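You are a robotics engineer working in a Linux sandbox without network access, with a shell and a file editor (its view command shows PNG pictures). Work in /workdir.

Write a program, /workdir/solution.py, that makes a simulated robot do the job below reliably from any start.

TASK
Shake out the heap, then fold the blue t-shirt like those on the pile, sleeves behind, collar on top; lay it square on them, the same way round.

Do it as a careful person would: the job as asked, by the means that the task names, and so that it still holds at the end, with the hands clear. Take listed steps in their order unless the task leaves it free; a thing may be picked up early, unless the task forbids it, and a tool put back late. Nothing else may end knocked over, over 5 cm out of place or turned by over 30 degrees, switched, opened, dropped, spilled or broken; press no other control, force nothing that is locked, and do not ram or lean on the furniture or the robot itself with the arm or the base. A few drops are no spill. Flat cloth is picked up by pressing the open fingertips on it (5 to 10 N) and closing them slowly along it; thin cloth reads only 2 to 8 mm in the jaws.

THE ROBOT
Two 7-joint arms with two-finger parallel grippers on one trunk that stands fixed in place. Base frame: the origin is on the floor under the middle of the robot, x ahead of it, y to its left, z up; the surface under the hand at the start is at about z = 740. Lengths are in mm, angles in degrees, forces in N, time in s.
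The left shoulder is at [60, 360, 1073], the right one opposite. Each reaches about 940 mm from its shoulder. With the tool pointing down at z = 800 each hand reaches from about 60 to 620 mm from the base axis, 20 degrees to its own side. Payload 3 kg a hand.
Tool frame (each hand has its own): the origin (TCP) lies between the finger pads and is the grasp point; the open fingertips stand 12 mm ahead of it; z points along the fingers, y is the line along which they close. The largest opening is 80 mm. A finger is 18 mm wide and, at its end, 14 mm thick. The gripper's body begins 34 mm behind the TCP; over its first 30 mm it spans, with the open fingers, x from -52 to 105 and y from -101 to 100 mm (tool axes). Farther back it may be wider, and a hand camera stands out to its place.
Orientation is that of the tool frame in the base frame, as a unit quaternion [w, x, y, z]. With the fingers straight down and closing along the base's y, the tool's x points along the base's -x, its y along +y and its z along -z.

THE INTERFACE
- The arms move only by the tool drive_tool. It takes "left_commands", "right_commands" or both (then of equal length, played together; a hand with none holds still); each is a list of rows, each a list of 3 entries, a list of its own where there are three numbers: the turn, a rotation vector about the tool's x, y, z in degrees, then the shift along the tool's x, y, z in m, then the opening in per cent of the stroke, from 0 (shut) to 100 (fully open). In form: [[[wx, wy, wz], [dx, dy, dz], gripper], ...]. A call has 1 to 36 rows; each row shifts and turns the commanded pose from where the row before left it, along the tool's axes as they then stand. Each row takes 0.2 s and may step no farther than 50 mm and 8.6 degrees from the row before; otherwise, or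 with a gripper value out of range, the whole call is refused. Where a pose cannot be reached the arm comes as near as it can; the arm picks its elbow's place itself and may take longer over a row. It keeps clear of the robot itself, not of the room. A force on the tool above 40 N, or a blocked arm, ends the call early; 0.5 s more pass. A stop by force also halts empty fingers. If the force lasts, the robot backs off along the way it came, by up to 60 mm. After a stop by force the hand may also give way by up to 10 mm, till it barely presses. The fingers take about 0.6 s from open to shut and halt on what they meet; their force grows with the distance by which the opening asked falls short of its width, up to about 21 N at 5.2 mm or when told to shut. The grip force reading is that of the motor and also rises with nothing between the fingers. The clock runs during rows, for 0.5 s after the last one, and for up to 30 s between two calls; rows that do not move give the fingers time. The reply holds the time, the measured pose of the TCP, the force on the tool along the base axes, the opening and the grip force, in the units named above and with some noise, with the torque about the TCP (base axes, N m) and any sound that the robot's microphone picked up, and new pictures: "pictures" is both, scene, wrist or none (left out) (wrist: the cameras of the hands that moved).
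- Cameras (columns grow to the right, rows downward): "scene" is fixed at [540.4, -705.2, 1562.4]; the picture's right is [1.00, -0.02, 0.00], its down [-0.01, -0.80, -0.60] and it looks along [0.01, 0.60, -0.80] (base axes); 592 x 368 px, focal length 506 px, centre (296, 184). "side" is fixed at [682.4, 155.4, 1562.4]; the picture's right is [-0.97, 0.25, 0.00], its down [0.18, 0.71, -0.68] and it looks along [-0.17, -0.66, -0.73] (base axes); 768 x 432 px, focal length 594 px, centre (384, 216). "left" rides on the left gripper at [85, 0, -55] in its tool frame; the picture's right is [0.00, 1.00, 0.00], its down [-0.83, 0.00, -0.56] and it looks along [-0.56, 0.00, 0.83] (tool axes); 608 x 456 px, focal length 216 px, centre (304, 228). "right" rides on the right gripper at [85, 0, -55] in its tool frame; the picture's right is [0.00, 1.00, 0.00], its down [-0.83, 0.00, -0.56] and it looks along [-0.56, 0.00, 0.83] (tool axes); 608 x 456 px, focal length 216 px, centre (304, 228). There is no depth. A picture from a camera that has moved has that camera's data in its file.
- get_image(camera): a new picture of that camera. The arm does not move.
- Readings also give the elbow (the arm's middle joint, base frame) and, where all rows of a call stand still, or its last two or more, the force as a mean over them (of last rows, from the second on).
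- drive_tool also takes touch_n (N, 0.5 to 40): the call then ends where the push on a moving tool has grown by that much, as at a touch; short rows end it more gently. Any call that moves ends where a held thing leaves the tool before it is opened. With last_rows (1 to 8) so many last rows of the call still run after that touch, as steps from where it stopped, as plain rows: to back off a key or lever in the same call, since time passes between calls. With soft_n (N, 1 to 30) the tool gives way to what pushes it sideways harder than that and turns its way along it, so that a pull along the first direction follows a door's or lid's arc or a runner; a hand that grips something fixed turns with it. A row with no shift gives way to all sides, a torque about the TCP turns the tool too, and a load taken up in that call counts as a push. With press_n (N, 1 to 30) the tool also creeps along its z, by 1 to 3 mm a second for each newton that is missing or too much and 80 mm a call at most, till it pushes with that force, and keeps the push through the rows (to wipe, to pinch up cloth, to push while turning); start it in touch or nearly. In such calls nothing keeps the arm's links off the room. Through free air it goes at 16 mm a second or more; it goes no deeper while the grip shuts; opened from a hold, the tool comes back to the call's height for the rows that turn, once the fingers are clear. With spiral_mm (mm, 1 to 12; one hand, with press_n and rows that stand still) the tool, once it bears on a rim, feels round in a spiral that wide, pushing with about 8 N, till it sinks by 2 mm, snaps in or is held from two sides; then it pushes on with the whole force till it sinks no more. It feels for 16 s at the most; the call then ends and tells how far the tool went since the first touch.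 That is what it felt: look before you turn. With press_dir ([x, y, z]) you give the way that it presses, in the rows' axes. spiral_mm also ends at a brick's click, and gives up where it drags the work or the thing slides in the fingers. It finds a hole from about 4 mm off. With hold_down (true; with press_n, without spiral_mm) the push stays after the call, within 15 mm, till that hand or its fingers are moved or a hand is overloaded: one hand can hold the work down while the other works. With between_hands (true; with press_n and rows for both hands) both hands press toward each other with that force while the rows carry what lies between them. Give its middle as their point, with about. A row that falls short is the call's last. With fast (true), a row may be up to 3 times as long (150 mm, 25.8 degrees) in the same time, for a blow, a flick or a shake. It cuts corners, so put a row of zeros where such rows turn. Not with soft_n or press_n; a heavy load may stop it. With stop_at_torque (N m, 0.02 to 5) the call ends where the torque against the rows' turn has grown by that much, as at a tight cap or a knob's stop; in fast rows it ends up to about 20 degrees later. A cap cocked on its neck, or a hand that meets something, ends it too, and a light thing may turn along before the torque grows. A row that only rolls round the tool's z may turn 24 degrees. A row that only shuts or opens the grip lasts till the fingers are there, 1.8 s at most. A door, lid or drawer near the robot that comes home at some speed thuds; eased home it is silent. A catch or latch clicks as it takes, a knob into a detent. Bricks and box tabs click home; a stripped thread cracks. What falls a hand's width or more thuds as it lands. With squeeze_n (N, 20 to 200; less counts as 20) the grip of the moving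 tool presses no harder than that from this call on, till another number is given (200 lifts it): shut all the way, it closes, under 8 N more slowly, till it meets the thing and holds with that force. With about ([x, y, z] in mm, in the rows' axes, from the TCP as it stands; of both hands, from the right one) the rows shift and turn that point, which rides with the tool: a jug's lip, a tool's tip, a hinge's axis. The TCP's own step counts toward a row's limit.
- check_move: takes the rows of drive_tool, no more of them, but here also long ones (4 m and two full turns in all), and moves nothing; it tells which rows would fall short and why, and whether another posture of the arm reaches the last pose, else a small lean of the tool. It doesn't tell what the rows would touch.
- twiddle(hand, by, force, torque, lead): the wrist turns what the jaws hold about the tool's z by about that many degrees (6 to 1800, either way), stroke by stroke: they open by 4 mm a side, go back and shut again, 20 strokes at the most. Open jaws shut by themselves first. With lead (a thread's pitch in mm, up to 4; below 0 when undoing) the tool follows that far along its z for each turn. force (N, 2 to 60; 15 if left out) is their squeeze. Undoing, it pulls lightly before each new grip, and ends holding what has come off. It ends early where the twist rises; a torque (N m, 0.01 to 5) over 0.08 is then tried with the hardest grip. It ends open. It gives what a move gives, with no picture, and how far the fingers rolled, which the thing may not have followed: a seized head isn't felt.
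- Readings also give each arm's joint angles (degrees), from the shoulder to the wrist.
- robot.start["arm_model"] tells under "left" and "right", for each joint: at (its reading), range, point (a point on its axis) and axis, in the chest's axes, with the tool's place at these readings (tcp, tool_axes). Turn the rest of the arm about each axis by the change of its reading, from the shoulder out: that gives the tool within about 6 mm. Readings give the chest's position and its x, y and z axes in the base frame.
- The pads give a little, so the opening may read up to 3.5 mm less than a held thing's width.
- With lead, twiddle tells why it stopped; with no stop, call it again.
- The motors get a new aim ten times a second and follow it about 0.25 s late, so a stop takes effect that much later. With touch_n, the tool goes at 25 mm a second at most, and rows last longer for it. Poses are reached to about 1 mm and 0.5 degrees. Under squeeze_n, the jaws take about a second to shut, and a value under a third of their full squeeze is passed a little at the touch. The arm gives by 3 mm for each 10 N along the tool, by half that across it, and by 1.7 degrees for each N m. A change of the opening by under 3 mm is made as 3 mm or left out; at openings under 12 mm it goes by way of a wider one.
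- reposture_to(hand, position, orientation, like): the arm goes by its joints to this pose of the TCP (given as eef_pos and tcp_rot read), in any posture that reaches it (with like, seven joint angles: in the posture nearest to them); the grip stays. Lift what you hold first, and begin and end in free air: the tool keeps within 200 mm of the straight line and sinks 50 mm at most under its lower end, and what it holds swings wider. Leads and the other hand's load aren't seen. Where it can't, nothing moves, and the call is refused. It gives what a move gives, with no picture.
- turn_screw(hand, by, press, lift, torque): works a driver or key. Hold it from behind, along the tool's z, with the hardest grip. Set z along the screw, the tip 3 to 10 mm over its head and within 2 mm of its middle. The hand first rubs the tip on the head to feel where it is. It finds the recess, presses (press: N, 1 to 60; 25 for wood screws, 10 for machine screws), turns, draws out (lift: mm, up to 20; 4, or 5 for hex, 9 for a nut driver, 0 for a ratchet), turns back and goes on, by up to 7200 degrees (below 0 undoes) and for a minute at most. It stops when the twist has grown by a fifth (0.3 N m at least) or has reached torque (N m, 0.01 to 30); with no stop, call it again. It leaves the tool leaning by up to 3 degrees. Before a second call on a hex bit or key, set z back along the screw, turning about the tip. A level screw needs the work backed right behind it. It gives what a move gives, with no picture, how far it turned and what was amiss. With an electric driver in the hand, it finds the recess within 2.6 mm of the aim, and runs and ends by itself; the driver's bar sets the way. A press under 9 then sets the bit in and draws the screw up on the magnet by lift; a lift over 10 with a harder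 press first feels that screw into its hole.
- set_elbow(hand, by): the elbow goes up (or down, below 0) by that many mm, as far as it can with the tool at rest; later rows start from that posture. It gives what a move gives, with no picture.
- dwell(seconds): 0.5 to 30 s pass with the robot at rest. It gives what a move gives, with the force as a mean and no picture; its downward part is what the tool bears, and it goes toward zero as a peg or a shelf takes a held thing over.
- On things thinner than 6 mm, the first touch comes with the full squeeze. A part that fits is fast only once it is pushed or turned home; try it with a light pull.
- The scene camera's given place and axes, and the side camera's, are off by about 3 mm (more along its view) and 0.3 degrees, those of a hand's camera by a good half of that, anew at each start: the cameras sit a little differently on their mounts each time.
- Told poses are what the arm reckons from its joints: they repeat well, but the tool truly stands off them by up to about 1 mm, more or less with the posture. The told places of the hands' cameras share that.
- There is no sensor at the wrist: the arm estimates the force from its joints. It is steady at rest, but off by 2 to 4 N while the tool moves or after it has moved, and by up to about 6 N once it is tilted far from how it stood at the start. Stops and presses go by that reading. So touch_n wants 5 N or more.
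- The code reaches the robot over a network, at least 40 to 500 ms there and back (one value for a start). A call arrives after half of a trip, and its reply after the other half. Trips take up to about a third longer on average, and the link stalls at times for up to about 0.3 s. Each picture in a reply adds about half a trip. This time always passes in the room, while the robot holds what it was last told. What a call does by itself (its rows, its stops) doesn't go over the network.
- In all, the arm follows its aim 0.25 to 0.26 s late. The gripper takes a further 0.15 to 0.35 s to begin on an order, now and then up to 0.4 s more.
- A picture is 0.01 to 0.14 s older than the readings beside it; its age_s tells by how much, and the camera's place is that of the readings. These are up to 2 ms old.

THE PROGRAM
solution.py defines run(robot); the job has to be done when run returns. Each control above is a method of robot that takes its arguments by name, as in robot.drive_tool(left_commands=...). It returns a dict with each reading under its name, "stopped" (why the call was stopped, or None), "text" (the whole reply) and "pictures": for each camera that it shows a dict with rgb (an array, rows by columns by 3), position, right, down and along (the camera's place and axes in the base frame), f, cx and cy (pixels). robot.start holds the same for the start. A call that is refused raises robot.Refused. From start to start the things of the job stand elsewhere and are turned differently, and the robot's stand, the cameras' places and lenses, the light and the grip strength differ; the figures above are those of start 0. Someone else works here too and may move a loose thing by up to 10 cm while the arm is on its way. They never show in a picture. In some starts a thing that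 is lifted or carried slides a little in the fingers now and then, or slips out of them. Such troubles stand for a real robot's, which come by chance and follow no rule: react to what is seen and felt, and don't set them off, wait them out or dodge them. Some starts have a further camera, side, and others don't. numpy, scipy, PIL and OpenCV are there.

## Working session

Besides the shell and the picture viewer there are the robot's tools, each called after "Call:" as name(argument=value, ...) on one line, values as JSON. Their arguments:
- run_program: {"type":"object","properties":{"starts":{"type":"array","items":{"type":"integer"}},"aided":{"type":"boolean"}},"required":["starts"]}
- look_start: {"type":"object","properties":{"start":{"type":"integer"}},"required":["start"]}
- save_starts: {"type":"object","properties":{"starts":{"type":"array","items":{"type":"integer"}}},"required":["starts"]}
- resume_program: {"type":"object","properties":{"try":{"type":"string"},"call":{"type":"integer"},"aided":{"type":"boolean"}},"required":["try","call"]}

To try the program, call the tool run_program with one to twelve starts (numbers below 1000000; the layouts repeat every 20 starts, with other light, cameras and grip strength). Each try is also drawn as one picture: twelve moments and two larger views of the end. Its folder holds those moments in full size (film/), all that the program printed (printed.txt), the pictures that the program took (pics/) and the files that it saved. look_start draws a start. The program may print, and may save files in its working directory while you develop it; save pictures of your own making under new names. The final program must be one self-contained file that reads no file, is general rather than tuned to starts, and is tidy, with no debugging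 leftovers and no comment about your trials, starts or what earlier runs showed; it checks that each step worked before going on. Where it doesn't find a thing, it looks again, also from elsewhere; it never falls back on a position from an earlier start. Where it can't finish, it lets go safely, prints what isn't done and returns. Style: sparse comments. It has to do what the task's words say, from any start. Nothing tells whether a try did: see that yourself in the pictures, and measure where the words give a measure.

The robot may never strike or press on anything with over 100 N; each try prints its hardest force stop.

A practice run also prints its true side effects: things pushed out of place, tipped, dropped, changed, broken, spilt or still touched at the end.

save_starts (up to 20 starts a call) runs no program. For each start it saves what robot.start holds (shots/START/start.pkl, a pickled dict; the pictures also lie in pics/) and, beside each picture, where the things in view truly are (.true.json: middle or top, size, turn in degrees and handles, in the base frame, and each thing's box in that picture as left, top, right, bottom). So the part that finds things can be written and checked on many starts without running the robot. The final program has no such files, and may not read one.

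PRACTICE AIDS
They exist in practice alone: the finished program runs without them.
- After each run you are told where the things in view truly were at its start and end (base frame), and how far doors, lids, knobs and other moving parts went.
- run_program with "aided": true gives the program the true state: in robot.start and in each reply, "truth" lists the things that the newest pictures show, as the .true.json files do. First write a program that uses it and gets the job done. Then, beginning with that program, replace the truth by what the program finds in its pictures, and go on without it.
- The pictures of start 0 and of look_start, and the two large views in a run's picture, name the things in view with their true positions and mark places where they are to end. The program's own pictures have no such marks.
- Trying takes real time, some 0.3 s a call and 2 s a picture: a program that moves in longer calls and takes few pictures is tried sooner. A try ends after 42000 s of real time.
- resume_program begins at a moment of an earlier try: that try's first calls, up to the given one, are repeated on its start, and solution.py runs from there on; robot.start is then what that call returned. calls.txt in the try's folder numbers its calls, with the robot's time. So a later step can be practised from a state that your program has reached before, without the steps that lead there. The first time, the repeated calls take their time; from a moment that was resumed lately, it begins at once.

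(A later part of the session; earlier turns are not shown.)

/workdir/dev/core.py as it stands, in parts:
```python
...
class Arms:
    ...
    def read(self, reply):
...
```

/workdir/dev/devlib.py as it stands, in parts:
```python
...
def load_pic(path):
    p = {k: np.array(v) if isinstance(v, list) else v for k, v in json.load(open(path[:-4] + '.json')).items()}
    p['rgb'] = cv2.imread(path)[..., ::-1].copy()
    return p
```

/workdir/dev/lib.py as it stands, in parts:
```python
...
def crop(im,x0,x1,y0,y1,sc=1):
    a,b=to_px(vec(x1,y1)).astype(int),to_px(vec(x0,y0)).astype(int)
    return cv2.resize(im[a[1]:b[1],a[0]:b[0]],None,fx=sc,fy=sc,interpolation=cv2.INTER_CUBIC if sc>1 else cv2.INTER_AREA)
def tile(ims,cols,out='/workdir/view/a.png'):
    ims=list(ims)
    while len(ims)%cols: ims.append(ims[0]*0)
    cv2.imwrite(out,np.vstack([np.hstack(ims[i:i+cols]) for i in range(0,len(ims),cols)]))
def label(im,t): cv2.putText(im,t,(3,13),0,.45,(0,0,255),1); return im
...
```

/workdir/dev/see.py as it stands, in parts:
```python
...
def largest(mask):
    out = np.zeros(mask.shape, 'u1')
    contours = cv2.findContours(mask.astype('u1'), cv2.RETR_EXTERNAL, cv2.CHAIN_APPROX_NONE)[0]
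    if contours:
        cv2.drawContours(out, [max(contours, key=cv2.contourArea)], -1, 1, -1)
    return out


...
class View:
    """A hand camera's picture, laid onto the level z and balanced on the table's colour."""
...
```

```bash
cd /workdir; cat dev/see.py; cat dev/devlib.py; cat dev/lib.py
```

```text
# ---------------------------------------------------------------- pictures
# Pictures are laid onto a map of the table: rows run toward -x, columns toward -y.

RES = 2.0
CORNER = vec(1000, 420)
MAP_SIZE = (400, 620)


def to_px(p):
    return ((CORNER - p) / RES)[..., ::-1]


def to_mm(q):
    return CORNER - RES * np.asarray(q, float)[..., ::-1]


GRID = to_mm(np.dstack(np.meshgrid(np.arange(MAP_SIZE[1]), np.arange(MAP_SIZE[0]))))


def sample(image, px):
    px = np.asarray(px, 'f4')
    flat = px.reshape(-1, px.shape[-2], 2) if px.ndim > 1 else px.reshape(1, 1, 2)
    out = cv2.remap(image, flat, None, cv2.INTER_LINEAR, borderMode=cv2.BORDER_REPLICATE)
    return out.reshape(px.shape[:-1] + image.shape[2:])


def disc(radius):
    return cv2.getStructuringElement(cv2.MORPH_ELLIPSE, (2 * radius + 1,) * 2)


def largest(mask):
    out = np.zeros(mask.shape, 'u1')
    contours = cv2.findContours(mask.astype('u1'), cv2.RETR_EXTERNAL, cv2.CHAIN_APPROX_NONE)[0]
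    if contours:
        cv2.drawContours(out, [max(contours, key=cv2.contourArea)], -1, 1, -1)
    return out


def outline(mask):
    return to_mm(max(cv2.findContours(mask, cv2.RETR_EXTERNAL, cv2.CHAIN_APPROX_NONE)[0], key=len)[:, 0])


def signed_distance(mask):
    inside, outside = (cv2.distanceTransform(m, cv2.DIST_L2, 5) for m in (mask, 1 - mask))
    return RES * (outside - inside + mask - .5).astype('f4')


class View:
    """A hand camera's picture, laid onto the level z and balanced on the table's colour."""

    def __init__(self, picture, z=TABLE + 4):
        d = np.dstack([GRID, np.full(MAP_SIZE, z)]) - picture['position']
        depth = np.maximum(d @ picture['along'], 1e-3)
        u, v = (np.clip(d @ picture[k] / depth * picture['f'] + picture[c] - .5, -9, 9e3)
                for k, c in (('right', 'cx'), ('down', 'cy')))
        self.rgb = sample(picture['rgb'], np.dstack([u, v]))
        self.seen = (u >= 1) & (u < picture['rgb'].shape[1] - 2) & (v >= 1) & (v < picture['cy'] + 50)
        self.seen &= (GRID[..., 0] > 222) & (GRID[..., 1] < 400)
        tone = np.log(cv2.GaussianBlur(self.rgb.astype('f4'), (0, 0), .6) + 4)
        pool = tone[self.seen & (GRID[..., 1] < 280)][::7]
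        pool = pool[pool[:, 1] >= np.percentile(pool[:, 1], 75)] if len(pool) else np.ones((1, 3))
        r, g, b = np.moveaxis(tone - np.median(pool, 0), -1, 0)
        self.light = (r + g + b) / 3
        self.blue = self.seen & (b - r > .32)
        self.yellow = self.seen & (r - b > .55) & (g - b > .4) & (r > -.75)
        self.red = self.seen & (r - g > .25) & (g - b < .25)


class Cloth:
    """The blue shirt's outline on the table, as far as all views agree on it."""

    def __init__(self, *views):
        self.views = views
        self.seen = np.any([v.seen for v in views], 0)
        self.mask = self.seen.astype('u1')
        self.motif = np.zeros(MAP_SIZE, bool)
        for v in views:
            blue = largest(cv2.morphologyEx(v.blue.astype('u1'), cv2.MORPH_OPEN, disc(1)))
            motif = v.yellow & (cv2.morphologyEx(blue, cv2.MORPH_CLOSE, disc(25)) > 0)
            self.mask &= largest(cv2.morphologyEx(blue | motif, cv2.MORPH_CLOSE, disc(1))) | ~v.seen
            self.motif |= motif
        self.mask = largest(self.mask)
        self.area = self.mask.sum() * RES ** 2
        if self.area < 1500:
            raise Mishap('the shirt is not in view')
        self.edge = outline(self.mask)
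        self.points = GRID[self.mask > 0]
        self.centre = self.points.mean(0)
        self.distance = signed_distance(self.mask)
        self.whole = not (cv2.dilate(self.mask, disc(2)) & ~self.seen).any()

    def outside(self, p):
        return sample(self.distance, to_px(p))

    def corner(self, p, radius=40.0):
        """How much of a disc round p is cloth, and the way out of the cloth."""
        near = self.points[norm(self.points - p) < radius]
        return len(near) * RES ** 2 / (math.pi * radius ** 2), unit(p - near.mean(0))

    def extreme(self, p, out, radius=45.0):
        near = self.edge[norm(self.edge - p) < radius]
        if not len(near):
            return None
        reach = near @ out
        return near[reach > reach.max() - 2].mean(0)


# The shirt laid flat: across its width and up from the hem, about its middle.
HALF = vec((160, 0), (160, 246), (197, 226), (243, 312), (138, 383), (54, 420)) - (0, 210)
SHAPE = np.vstack([HALF, [(0, 198)], HALF[::-1] * (-1, 1)])
SHAPE_AT = vec(600, -200)
SHAPE_MASK = cv2.fillPoly(np.zeros(MAP_SIZE, 'u1'), [to_px(SHAPE + SHAPE_AT).round().astype('i4')], 1)
SHAPE_DISTANCE = signed_distance(SHAPE_MASK)
SHAPE_EDGE = (outline(SHAPE_MASK) - SHAPE_AT)[::8]
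SIDES = (-1, 1)


def turned(p, angle):
    c, s = np.cos(angle), np.sin(angle)
    return np.stack([c * p[..., 0] - s * p[..., 1], s * p[..., 0] + c * p[..., 1]], -1)


def off_shape(p):
    return sample(SHAPE_DISTANCE, to_px(p + SHAPE_AT))


class Layout:
    """The shirt's shape with one straight fold at the most, fitted to an outline.
    Parameters: x, y, turn, the direction across the fold, the fold's distance from the middle."""

    def __init__(self, cloth):
        self.cloth = cloth
        self.edge = cloth.edge[np.linspace(0, len(cloth.edge) - 1, 110).astype(int)]
        rng = np.random.default_rng(0)
        q = rng.uniform((0, 0, 0, 0, 0), (0, 0, 2 * math.pi, 2 * math.pi, 260), (9000, 5))
        self.settle(q)
        for count, rounds, spread in ((240, 14, 1.0), (40, 40, .5), (6, 60, .2)):
            q = q[np.argsort(self.misfit(q))[:count]]
            cost = self.misfit(q)
            for _ in range(rounds):
                trial = q + spread * rng.normal(size=(6,) + q.shape) * (12, 12, .08, .1, 14) * rng.random((6, count, 1))
                costs = self.misfit(trial.reshape(-1, 5)).reshape(6, count)
                better = costs.min(0) < cost
                q[better] = trial[costs.argmin(0), np.arange(count)][better]
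                cost = np.minimum(cost, costs.min(0))
        self.q, self.error = q[np.argmin(cost)], cost.min()

    @staticmethod
    def beyond(p, q):
        n = np.stack([np.cos(q[..., 3:4]), np.sin(q[..., 3:4])], -1)
        return ((p * n).sum(-1) - q[..., 4:5])[..., None], n

    def place(self, p, q=None):
        q = self.q if q is None else q
        s, n = self.beyond(p, q)
        return turned(p - 2 * np.maximum(s, 0) * n, q[..., 2:3]) + q[..., None, :2]

    def settle(self, q):
        p = self.place(SHAPE_EDGE[::2], q)
        q[:, :2] += (self.edge.max(0) + self.edge.min(0) - p.max(1) - p.min(1)) / 2

    def misfit(self, q):
        p = turned(self.edge - q[:, None, :2], -q[:, 2:3])
        s, n = self.beyond(p, q)
        off = np.maximum(s[..., 0], np.minimum(off_shape(p), off_shape(p - 2 * s * n)))
        spill = np.maximum(self.cloth.outside(self.place(SHAPE_EDGE, q)), 0)
        return np.sqrt((off ** 2).mean(1) + (spill ** 2).mean(1))

    def lies_alone(self, p):
        """Whether no distant part of the shirt lies on or under its point p."""
        s, n = self.beyond(p[None], self.q)
        return abs(s[0, 0]) < 60 or off_shape(p - 2 * s * n)[0] > 15

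    def find(self, p, out):
        """Where the outline has the shirt's corner p, which points along out; None if it is covered."""
        guess, inner = self.place(np.stack([p, p - 70 * unit(out)]))
        return self.cloth.extreme(guess, unit(guess - inner)) if self.lies_alone(p) else None

    def hem(self):
        found = [self.find(HALF[0] * (s, 1), vec(s, -1)) for s in SIDES]
        return found if all(p is not None for p in found) and 260 < norm(found[0] - found[1]) < 350 else None

    def cuffs(self):
        found = [self.find(HALF[3] * (s, 1), vec(s, -.1)) for s in SIDES]
        return found if all(p is not None for p in found) and norm(found[0] - found[1]) > 220 else None


import os, time, json, traceback
T0 = time.time()
NO = int(os.getcwd().split('start')[-1].split('_')[0]) if 'start' in os.getcwd() else int(os.environ.get('NO', 0))
SNAPS = [0]


def log(*a):
    with open('log.txt', 'a') as f:
        print(*[np.round(x, 1).tolist() if isinstance(x, (np.ndarray, float, np.floating)) else x for x in a], file=f)


def log_move(arms, hands, poses, n, options):
    r = arms.reply
    arms.calls = getattr(arms, 'calls', 0) + 1
    s = ' | '.join(f"{h[0]} {arms.pose[h].round().astype(int).tolist()} err {(arms.pose[h] - poses[h])[:3].round().astype(int).tolist()} gap {arms.gap(h)} F {np.round(r[h + '_ft_force']).astype(int).tolist()}" for h in sorted(hands))
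    log(f"  #{arms.calls} [{r['time']:.1f} real {time.time() - T0:.0f}] n={n} {s} {options or ''} {r['stopped'] or ''}")
    extra = [l for l in r['text'].split('\n') if not l.startswith(('left', 'right', 'chest', 'time'))]
    if extra: log('     TEXT', extra)
    for t in r.get('truth') or []:
        if t['name'].startswith('blue'):
            log('     truth', {k: v for k, v in t.items() if k not in ('name', 'box', 'corners')})


def snap(name, cloth, lines=(), dots=()):
    im = cloth.views[0].rgb.copy()
    im = np.clip(im * (200 / np.percentile(im[cloth.views[0].seen], 80)), 0, 255).astype('u1')
    cv2.drawContours(im, cv2.findContours(cloth.mask, 0, 1)[0], -1, (255, 0, 0), 1)
    for l in lines:
        cv2.polylines(im, [to_px(np.asarray(l)).round().astype('i4')], True, (0, 255, 0), 1)
    for p in dots:
        if p is not None: cv2.circle(im, tuple(to_px(p).round().astype(int).tolist()), 4, (255, 0, 255), 1)
    SNAPS[0] += 1
    cv2.imwrite(f'm{SNAPS[0]:02d}_{name}.png', im[..., ::-1])


def load_pic(path):
    p = {k: np.array(v) if isinstance(v, list) else v for k, v in json.load(open(path[:-4] + '.json')).items()}
    p['rgb'] = cv2.imread(path)[..., ::-1].copy()
    return p
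exec(''.join(open(f'/workdir/dev/{n}.py').read() for n in ('core','see','devlib')))
import glob,sys
def crop(im,x0,x1,y0,y1,sc=1):
    a,b=to_px(vec(x1,y1)).astype(int),to_px(vec(x0,y0)).astype(int)
    return cv2.resize(im[a[1]:b[1],a[0]:b[0]],None,fx=sc,fy=sc,interpolation=cv2.INTER_CUBIC if sc>1 else cv2.INTER_AREA)
def tile(ims,cols,out='/workdir/view/a.png'):
    ims=list(ims)
    while len(ims)%cols: ims.append(ims[0]*0)
    cv2.imwrite(out,np.vstack([np.hstack(ims[i:i+cols]) for i in range(0,len(ims),cols)]))
def label(im,t): cv2.putText(im,t,(3,13),0,.45,(0,0,255),1); return im
def runs(r): return sorted(glob.glob(f'/workdir/runs/{r}_start*'),key=lambda d:int(d.split('start')[-1]))
```

```bash
cd /workdir; cat dev/e3.py; cat dev/util.py; cat dev/fake.py; cat dev/t_fit.py
```

```text
def pinch(b, h, p, yaw, opening=50, mode=0):
    r = down(yaw)
    b.go({h: (V(*p, 860), r, opening)}, {h: (V(*p, 759),), 'step': 35})
    b.go({h: (), 'n': 3}, press_n=7)
    if mode:
        b.go({h: (None, None, 0)}, pictures='wrist')
    else:
        b.go({h: (None, None, 0)}, press_n=7, pictures='wrist')


def shake(b, hands, d, n=2, **kw):
    p = {h: b.aim[h][0] for h in hands}
    legs = []
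    for i in range(n):
        legs += [{h: (p[h] + d,) for h in hands}, {'n': 1}, {h: (p[h],) for h in hands}, {'n': 1}]
    b.go(*legs, {'n': 2}, step=150, fast=True, **kw)


def save(name, m, rgb):
    rgb = rgb.copy()
    cv2.drawContours(rgb, cv2.findContours(m, 0, 1)[0], -1, (255, 0, 0), 1)
    cv2.imwrite(name + '.png', rgb[..., ::-1])


def run(robot):
    import os
    no = int(os.getcwd().split('start')[-1]) if 'start' in os.getcwd() else 0
    print('clock', time.time())
    b = Bot(robot)
    r = b.go({'left': (V(400, -20, 1120), down(0)), 'right': (V(480, -340, 1150), down(0))}, pictures='wrist')
    m, rgb, seen = shirt_mask(r['pictures']['right'])
    for pic in (r['pictures']['left'], robot.start['pictures']['left'], robot.start['pictures']['right']):
        m2, _, s2 = shirt_mask(pic)
        m &= (m2 > 0) | ~s2
    save('map0', m, rgb)
    pts = outline(m)[::3]
    c = GRID[m > 0].mean(0)
    p = pts[np.argmin([tip(m, p)[0] - np.linalg.norm(p - c) / 1000 + (p[0] > 690) for p in pts])]
    out = tip(m, p)[1]
    print('tip', p, out)
    a = math.degrees(math.atan2(out[1], out[0]))
    yaw = wrap(a)
    end = -90 if abs(wrap(a - yaw, 180)) < 1 else 90
    b.go({'left': (V(400, 200, 1100),)})
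    pinch(b, 'right', p - out * 18, yaw, mode=no % 2)
    truth(b.last, 'pinched')
    b.go({'right': (b.pos('right') + V(0, 0, 100),)}, {'right': (V(480, -150, 1290), down(end * .99))}, {'n': 3})
    if no % 3 == 0:
        shake(b, ['right'], V(0, 0, 70))
    b.go({'right': (V(480, -170, 1220),)}, {'right': (V(480, -560, 810),)}, {'right': (V(480, -640, 775),), 'left': (V(420, -130, 1000), down(-45))}, pictures='both')
    own = truth(b.last, 'laid')
    m, rgb, seen = shirt_mask(b.last['pictures']['left'])
    save('map1', m, rgb)
    p = max(own[2:], key=lambda q: q[1])[:2]
    out = tip(m, p, 60)[1]
    a = float(np.clip(math.degrees(math.atan2(out[1], out[0])), 45, 135))
    print('second', p, out)
    pinch(b, 'left', p - out * 18, a - 180, mode=no % 2)
    truth(b.last, 'pinched')
    span = 420
    at = lambda x, z, lean=0: {'left': (V(x, -300 + span / 2, z), down(-90, (lean, 0))), 'right': (V(x, -300 - span / 2, z), down(end, (lean, 0)))}
    b.go({h: (b.pos(h) + V(0, 0, 100),) for h in HANDS}, at(480, 1150), {'n': 2}, pictures='both')
    truth(b.last, 'T')
    shake(b, HANDS, V(0, 0, 90), pictures='both')
    truth(b.last, 'T shaken')
    if (no // 2) % 2:
        b.go(at(310, 1120), {'n': 2}, at(320, 1050), at(590, 790), at(640, 765))
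    else:
        b.go(at(640, 1120, 20), {'n': 2}, at(630, 1050, 20), at(360, 790), at(320, 765))
    b.go({h: (None, None, 50) for h in HANDS}, {h: (b.pos(h) + V(0, 0, 100),) for h in HANDS},
         {'left': (V(400, 50, 1100), down(-20)), 'right': (V(370, -300, 1180), down(0))}, {h: (None, None, 100) for h in HANDS}, pictures='both')
    truth(b.last, 'flat')
    save('map2', *shirt_mask(b.last['pictures']['right'])[:2])
    robot.dwell(seconds=2); print(time.time() - b.t0)
    robot.dwell(seconds=2); print(time.time() - b.t0)
    print('clock', time.time())

def truth(r, tag=''):
    for t in r.get('truth', []):
        if t['name'].startswith('blue'):
            print('   truth', tag, t['own_corners'], 'neck', t['neck'], 'open', t['lies_open'], 'top', t['top_z'])
            return np.array(t['own_corners'])


def outline(m):
    return to_mm(max(cv2.findContours(m, cv2.RETR_EXTERNAL, cv2.CHAIN_APPROX_NONE)[0], key=len)[:, 0])


def tip(m, p, r=40):
    near = (np.linalg.norm(GRID - p, axis=-1) < r) & (m > 0)
    return near.sum() * RES ** 2 / (math.pi * r * r), unit(p - GRID[near].mean(0))


def wrap(a, half=90):
    return (a + half) % (2 * half) - half


"""A stand-in robot with no physics: catches crashes, refused rows and poses out of reach."""
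import sys,json,pickle,copy
exec(open('/workdir/dev/base.py').read()+open('/workdir/dev/kin.py').read())
class Fake:
    class Refused(Exception): pass
    def __init__(s,i):
        s.start=pickle.load(open(f'/workdir/shots/{i}/start.pkl','rb')); s.start['truth']=json.load(open(f'/workdir/shots/{i}/pics/000_left.true.json'))['things']; s.st=copy.deepcopy(s.start); s.q={h:s.start[h+'_joint angles'] for h in HANDS}
    def get_image(s,camera): return {'pictures':s.st['pictures'],'truth':s.st['truth']}
    def dwell(s,seconds): return copy.deepcopy(s.st)
    def drive_tool(s,pictures='none',fast=False,**kw):
        for h in HANDS:
            rows=kw.get(h+'_commands')
            if not rows: continue
            assert len(rows)<=36
            p=np.array(s.st[h+'_eef_pos']); q=s.st[h+'_tcp_rot']; r=Rot.from_quat(q[1:]+q[:1])
            for w,d,g in rows:
                k=3 if fast else 1
                assert np.linalg.norm(d)<=.05*k and np.linalg.norm(w)<=8.6*k and 0<=g<=100,(w,d,g)
                p=p+r.apply(d)*1000; r=r*Rot.from_rotvec(w,degrees=True)
                s.q[h],e,a=ik(h,p,r,s.q[h])
                if e>3 or a>2: s.q[h],e,a=ik(h,p,r)
                if e>3 or a>2: print('   UNREACHED',h,p.round(),round(e),round(a),s.q[h].round())
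            x=r.as_quat().tolist(); s.st[h+'_eef_pos']=p.tolist(); s.st[h+'_tcp_rot']=x[3:]+x[:3]; s.st[h+'_finger_gap']=max(4,g*.8)
        s.st['time']+=len(kw.get('left_commands') or kw['right_commands'])*.2+.7
        return copy.deepcopy(s.st)
if __name__=='__main__':
    import os; g={}; exec(open('/workdir/solution.py').read(),g); os.makedirs('/tmp/fake',exist_ok=True); os.chdir('/tmp/fake'); g['run'](Fake(int(sys.argv[1])))
exec(open('/workdir/dev/lib.py').read())
os.chdir('/tmp'); ims=[]
for d in runs('004'):
    c=Cloth(View(load_pic(sorted(glob.glob(d+'/pics/*right.png'))[-1])))
    t=time.time(); L=Layout(c); h,k=L.hem(),L.cuffs()
    print(d[-7:],round(time.time()-t,1),'err',L.error.round(1),L.q.round(1),h is not None,k is not None,c.motif.sum()*4,c.area)
    SNAPS[0]=0; snap('t',c,[L.place(SHAPE_EDGE)],(h or k or []))
    ims.append(label(crop(cv2.imread('m01_t.png'),220,760,-600,0,1.2),d[-7:]+' %.1f'%L.error))
tile(ims,4)
```

View /workdir/start0/pics/000_scene.png

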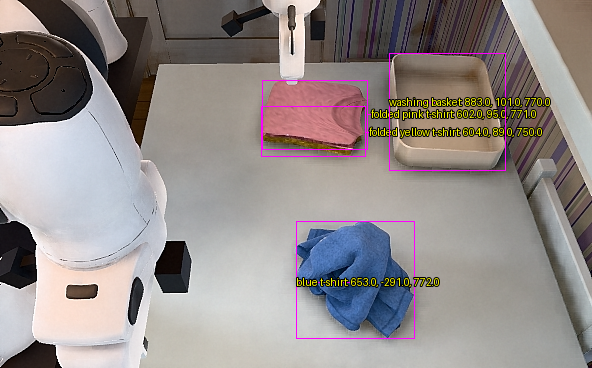

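View /workdir/start0/pics/000_side.png

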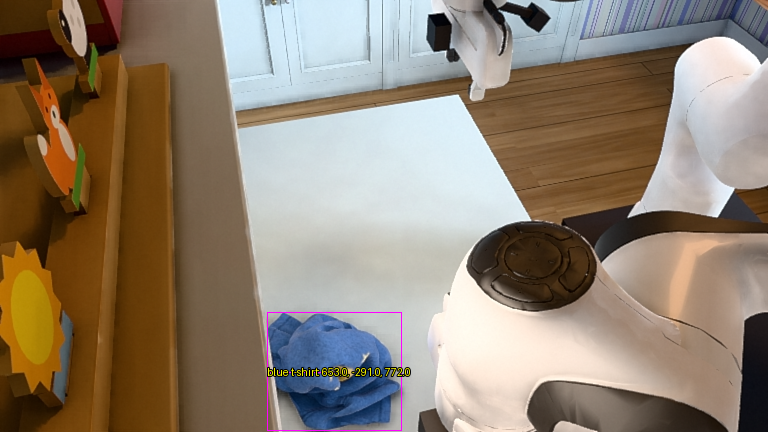

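View /workdir/view/a.png

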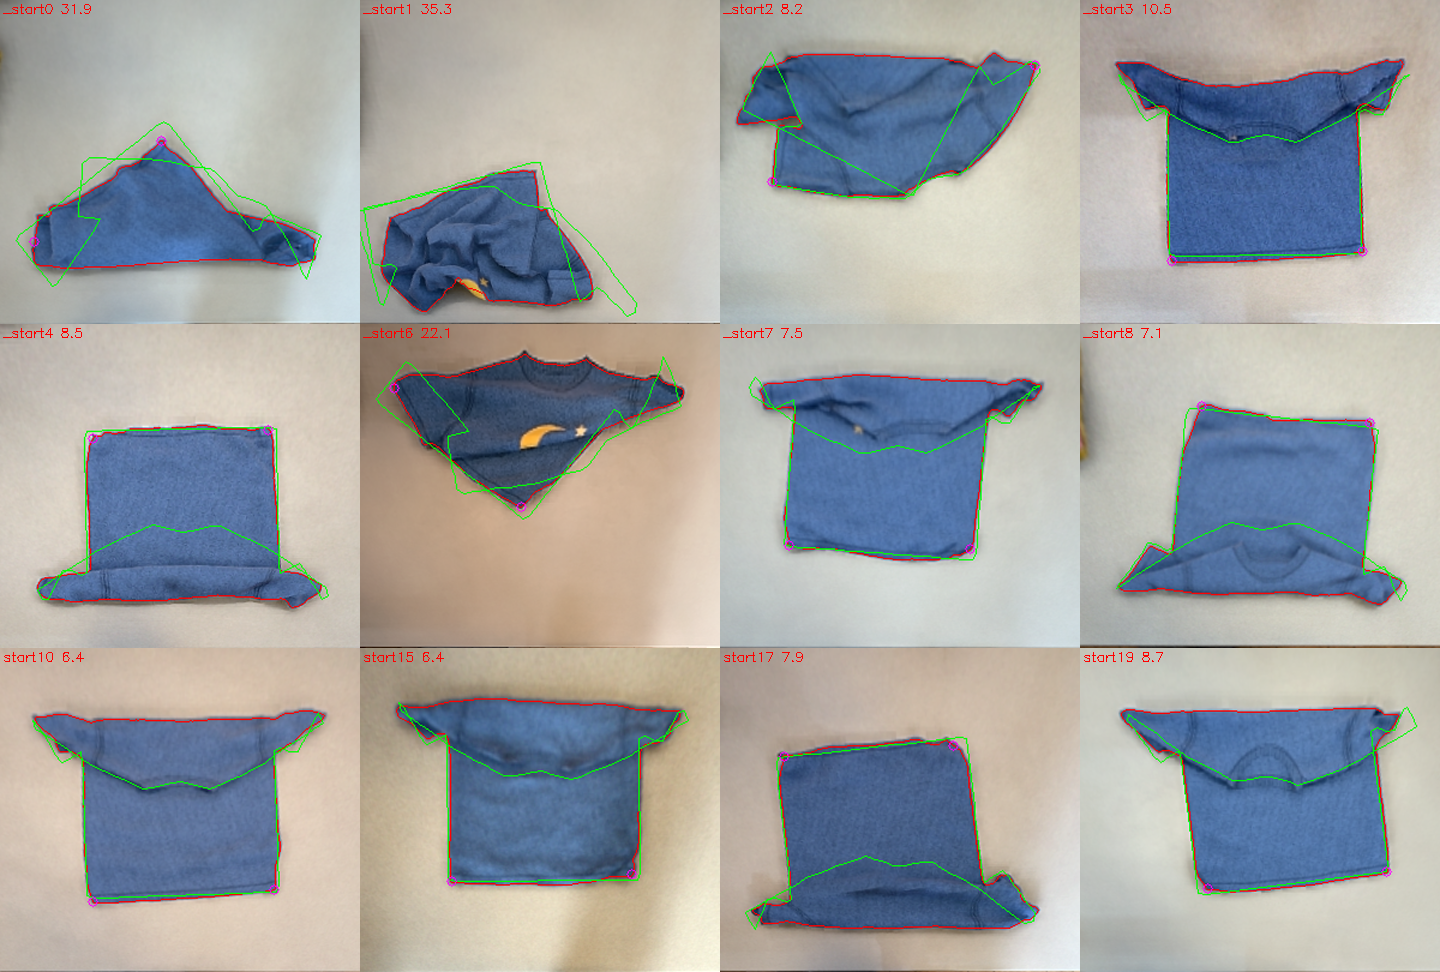

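```bash
cd /workdir; cat > dev/t_pile0.py <<'E'
exec(open('/workdir/dev/lib.py').read())
ims=[]
for i in range(20):
    t=json.load(open(f'/workdir/shots/{i}/pics/000_left.true.json'))['things']
    p=[x for x in t if 'pink' in x['name']]
    if i==0: print(p)
    pic=load_pic(f'/workdir/shots/{i}/pics/000_left.png')
    v=View(pic,782)
    im=np.clip(v.rgb*(200/np.percentile(v.rgb[v.seen],80)),0,255).astype('u1')[...,::-1].copy()
    cv2.drawContours(im,cv2.findContours(largest(v.red),0,1)[0],-1,(0,255,0),1)
    ims.append(label(crop(im,430,790,-90,390,1.2),str(i)))
    if p: print(i,[p[0].get(k) for k in ('center','middle','size','yaw','turn','top_z') if k in p[0]], pic['position'].round())
tile(ims,5)
E
python3 dev/t_pile0.py; cat dev/kin.py
```

```text
[{'name': 'folded pink t-shirt', 'centre': [602.0, 95.0, 771.0], 'size': [189.0, 229.0, 21.0], 'yaw': -100.0, 'tilt': 0, 'foot_top_z': [761.0, 782.0], 'box': [314, 102, 473, 250]}]
0 [[189.0, 229.0, 21.0], -100.0] [ 464.  -26. 1074.]
1 [[189.0, 229.0, 21.0], -88.0] [ 401.    6. 1165.]
2 [[189.0, 229.0, 21.0], -83.0] [ 511.   -8. 1146.]
3 [[189.0, 229.0, 21.0], -88.0] [ 450.  -37. 1127.]
4 [[189.0, 229.0, 21.0], -85.0] [ 502.    4. 1128.]
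5 [[189.0, 229.0, 21.0], -81.0] [ 484.  -36. 1129.]
6 [[189.0, 229.0, 21.0], -100.0] [ 583.   41. 1109.]
7 [[189.0, 229.0, 21.0], -85.0] [ 498.   28. 1082.]
8 [[189.0, 229.0, 21.0], -82.0] [ 439.  -30. 1107.]
9 [[189.0, 229.0, 21.0], -79.0] [ 603.   37. 1093.]
10 [[189.0, 229.0, 21.0], -81.0] [ 476.    7. 1166.]
11 [[189.0, 229.0, 21.0], -78.0] [ 526.   29. 1096.]
12 [[189.0, 229.0, 21.0], -94.0] [ 396.   68. 1101.]
13 [[189.0, 229.0, 21.0], -114.0] [ 456.  -25. 1068.]
14 [[189.0, 229.0, 21.0], -99.0] [ 397.  -62. 1074.]
15 [[189.0, 229.0, 21.0], -112.0] [ 599.   15. 1077.]
16 [[189.0, 229.0, 21.0], -60.0] [ 401.    9. 1102.]
17 [[189.0, 229.0, 21.0], -107.0] [ 554.  -34. 1117.]
18 [[189.0, 229.0, 21.0], -87.0] [ 566.   34. 1078.]
19 [[189.0, 229.0, 21.0], -100.0] [ 597.   49. 1114.]
import pickle
_S=pickle.load(open('/workdir/shots/0/start.pkl','rb'))
def fk(h,q,M=_S['arm_model']):
    m=M[h]; R=np.eye(3); t=np.zeros(3); pts=[];ax=[]
    for j in range(7):
        a=R@np.array(m['axis'][j]); p=R@np.array(m['point'][j])+t; pts.append(p); ax.append(a)
        Q=Rot.from_rotvec(a*np.radians(q[j]-m['at'][j])).as_matrix()
        R=Q@R; t=Q@(t-p)+p
    o=np.array([0,0,1073.])
    return R@np.array(m['tcp'])+t+o, R@np.array(m['tool_axes']).T, np.array(pts)+o, np.array(ax)
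def ik(h,p,r,q0=None):
    m=_S['arm_model'][h]; q=np.array(m['at'] if q0 is None else q0,float); lim=np.array(m['range'])
    for it in range(80):
        c,R,pts,ax=fk(h,q)
        e=np.r_[p-c,200*(r*Rot.from_matrix(R).inv()).as_rotvec()]
        if np.linalg.norm(e)<.5: break
        J=np.vstack([np.cross(ax,c-pts).T,200*ax.T])
        n=np.linalg.norm(e); e*=min(1,80/n)
        q=np.clip(q+np.degrees(J.T@np.linalg.solve(J@J.T+300*np.eye(6),e)),lim[:,0],lim[:,1])
    c,R,pts,ax=fk(h,q)
    return q,np.linalg.norm(p-c),np.degrees((r*Rot.from_matrix(R).inv()).magnitude())
```

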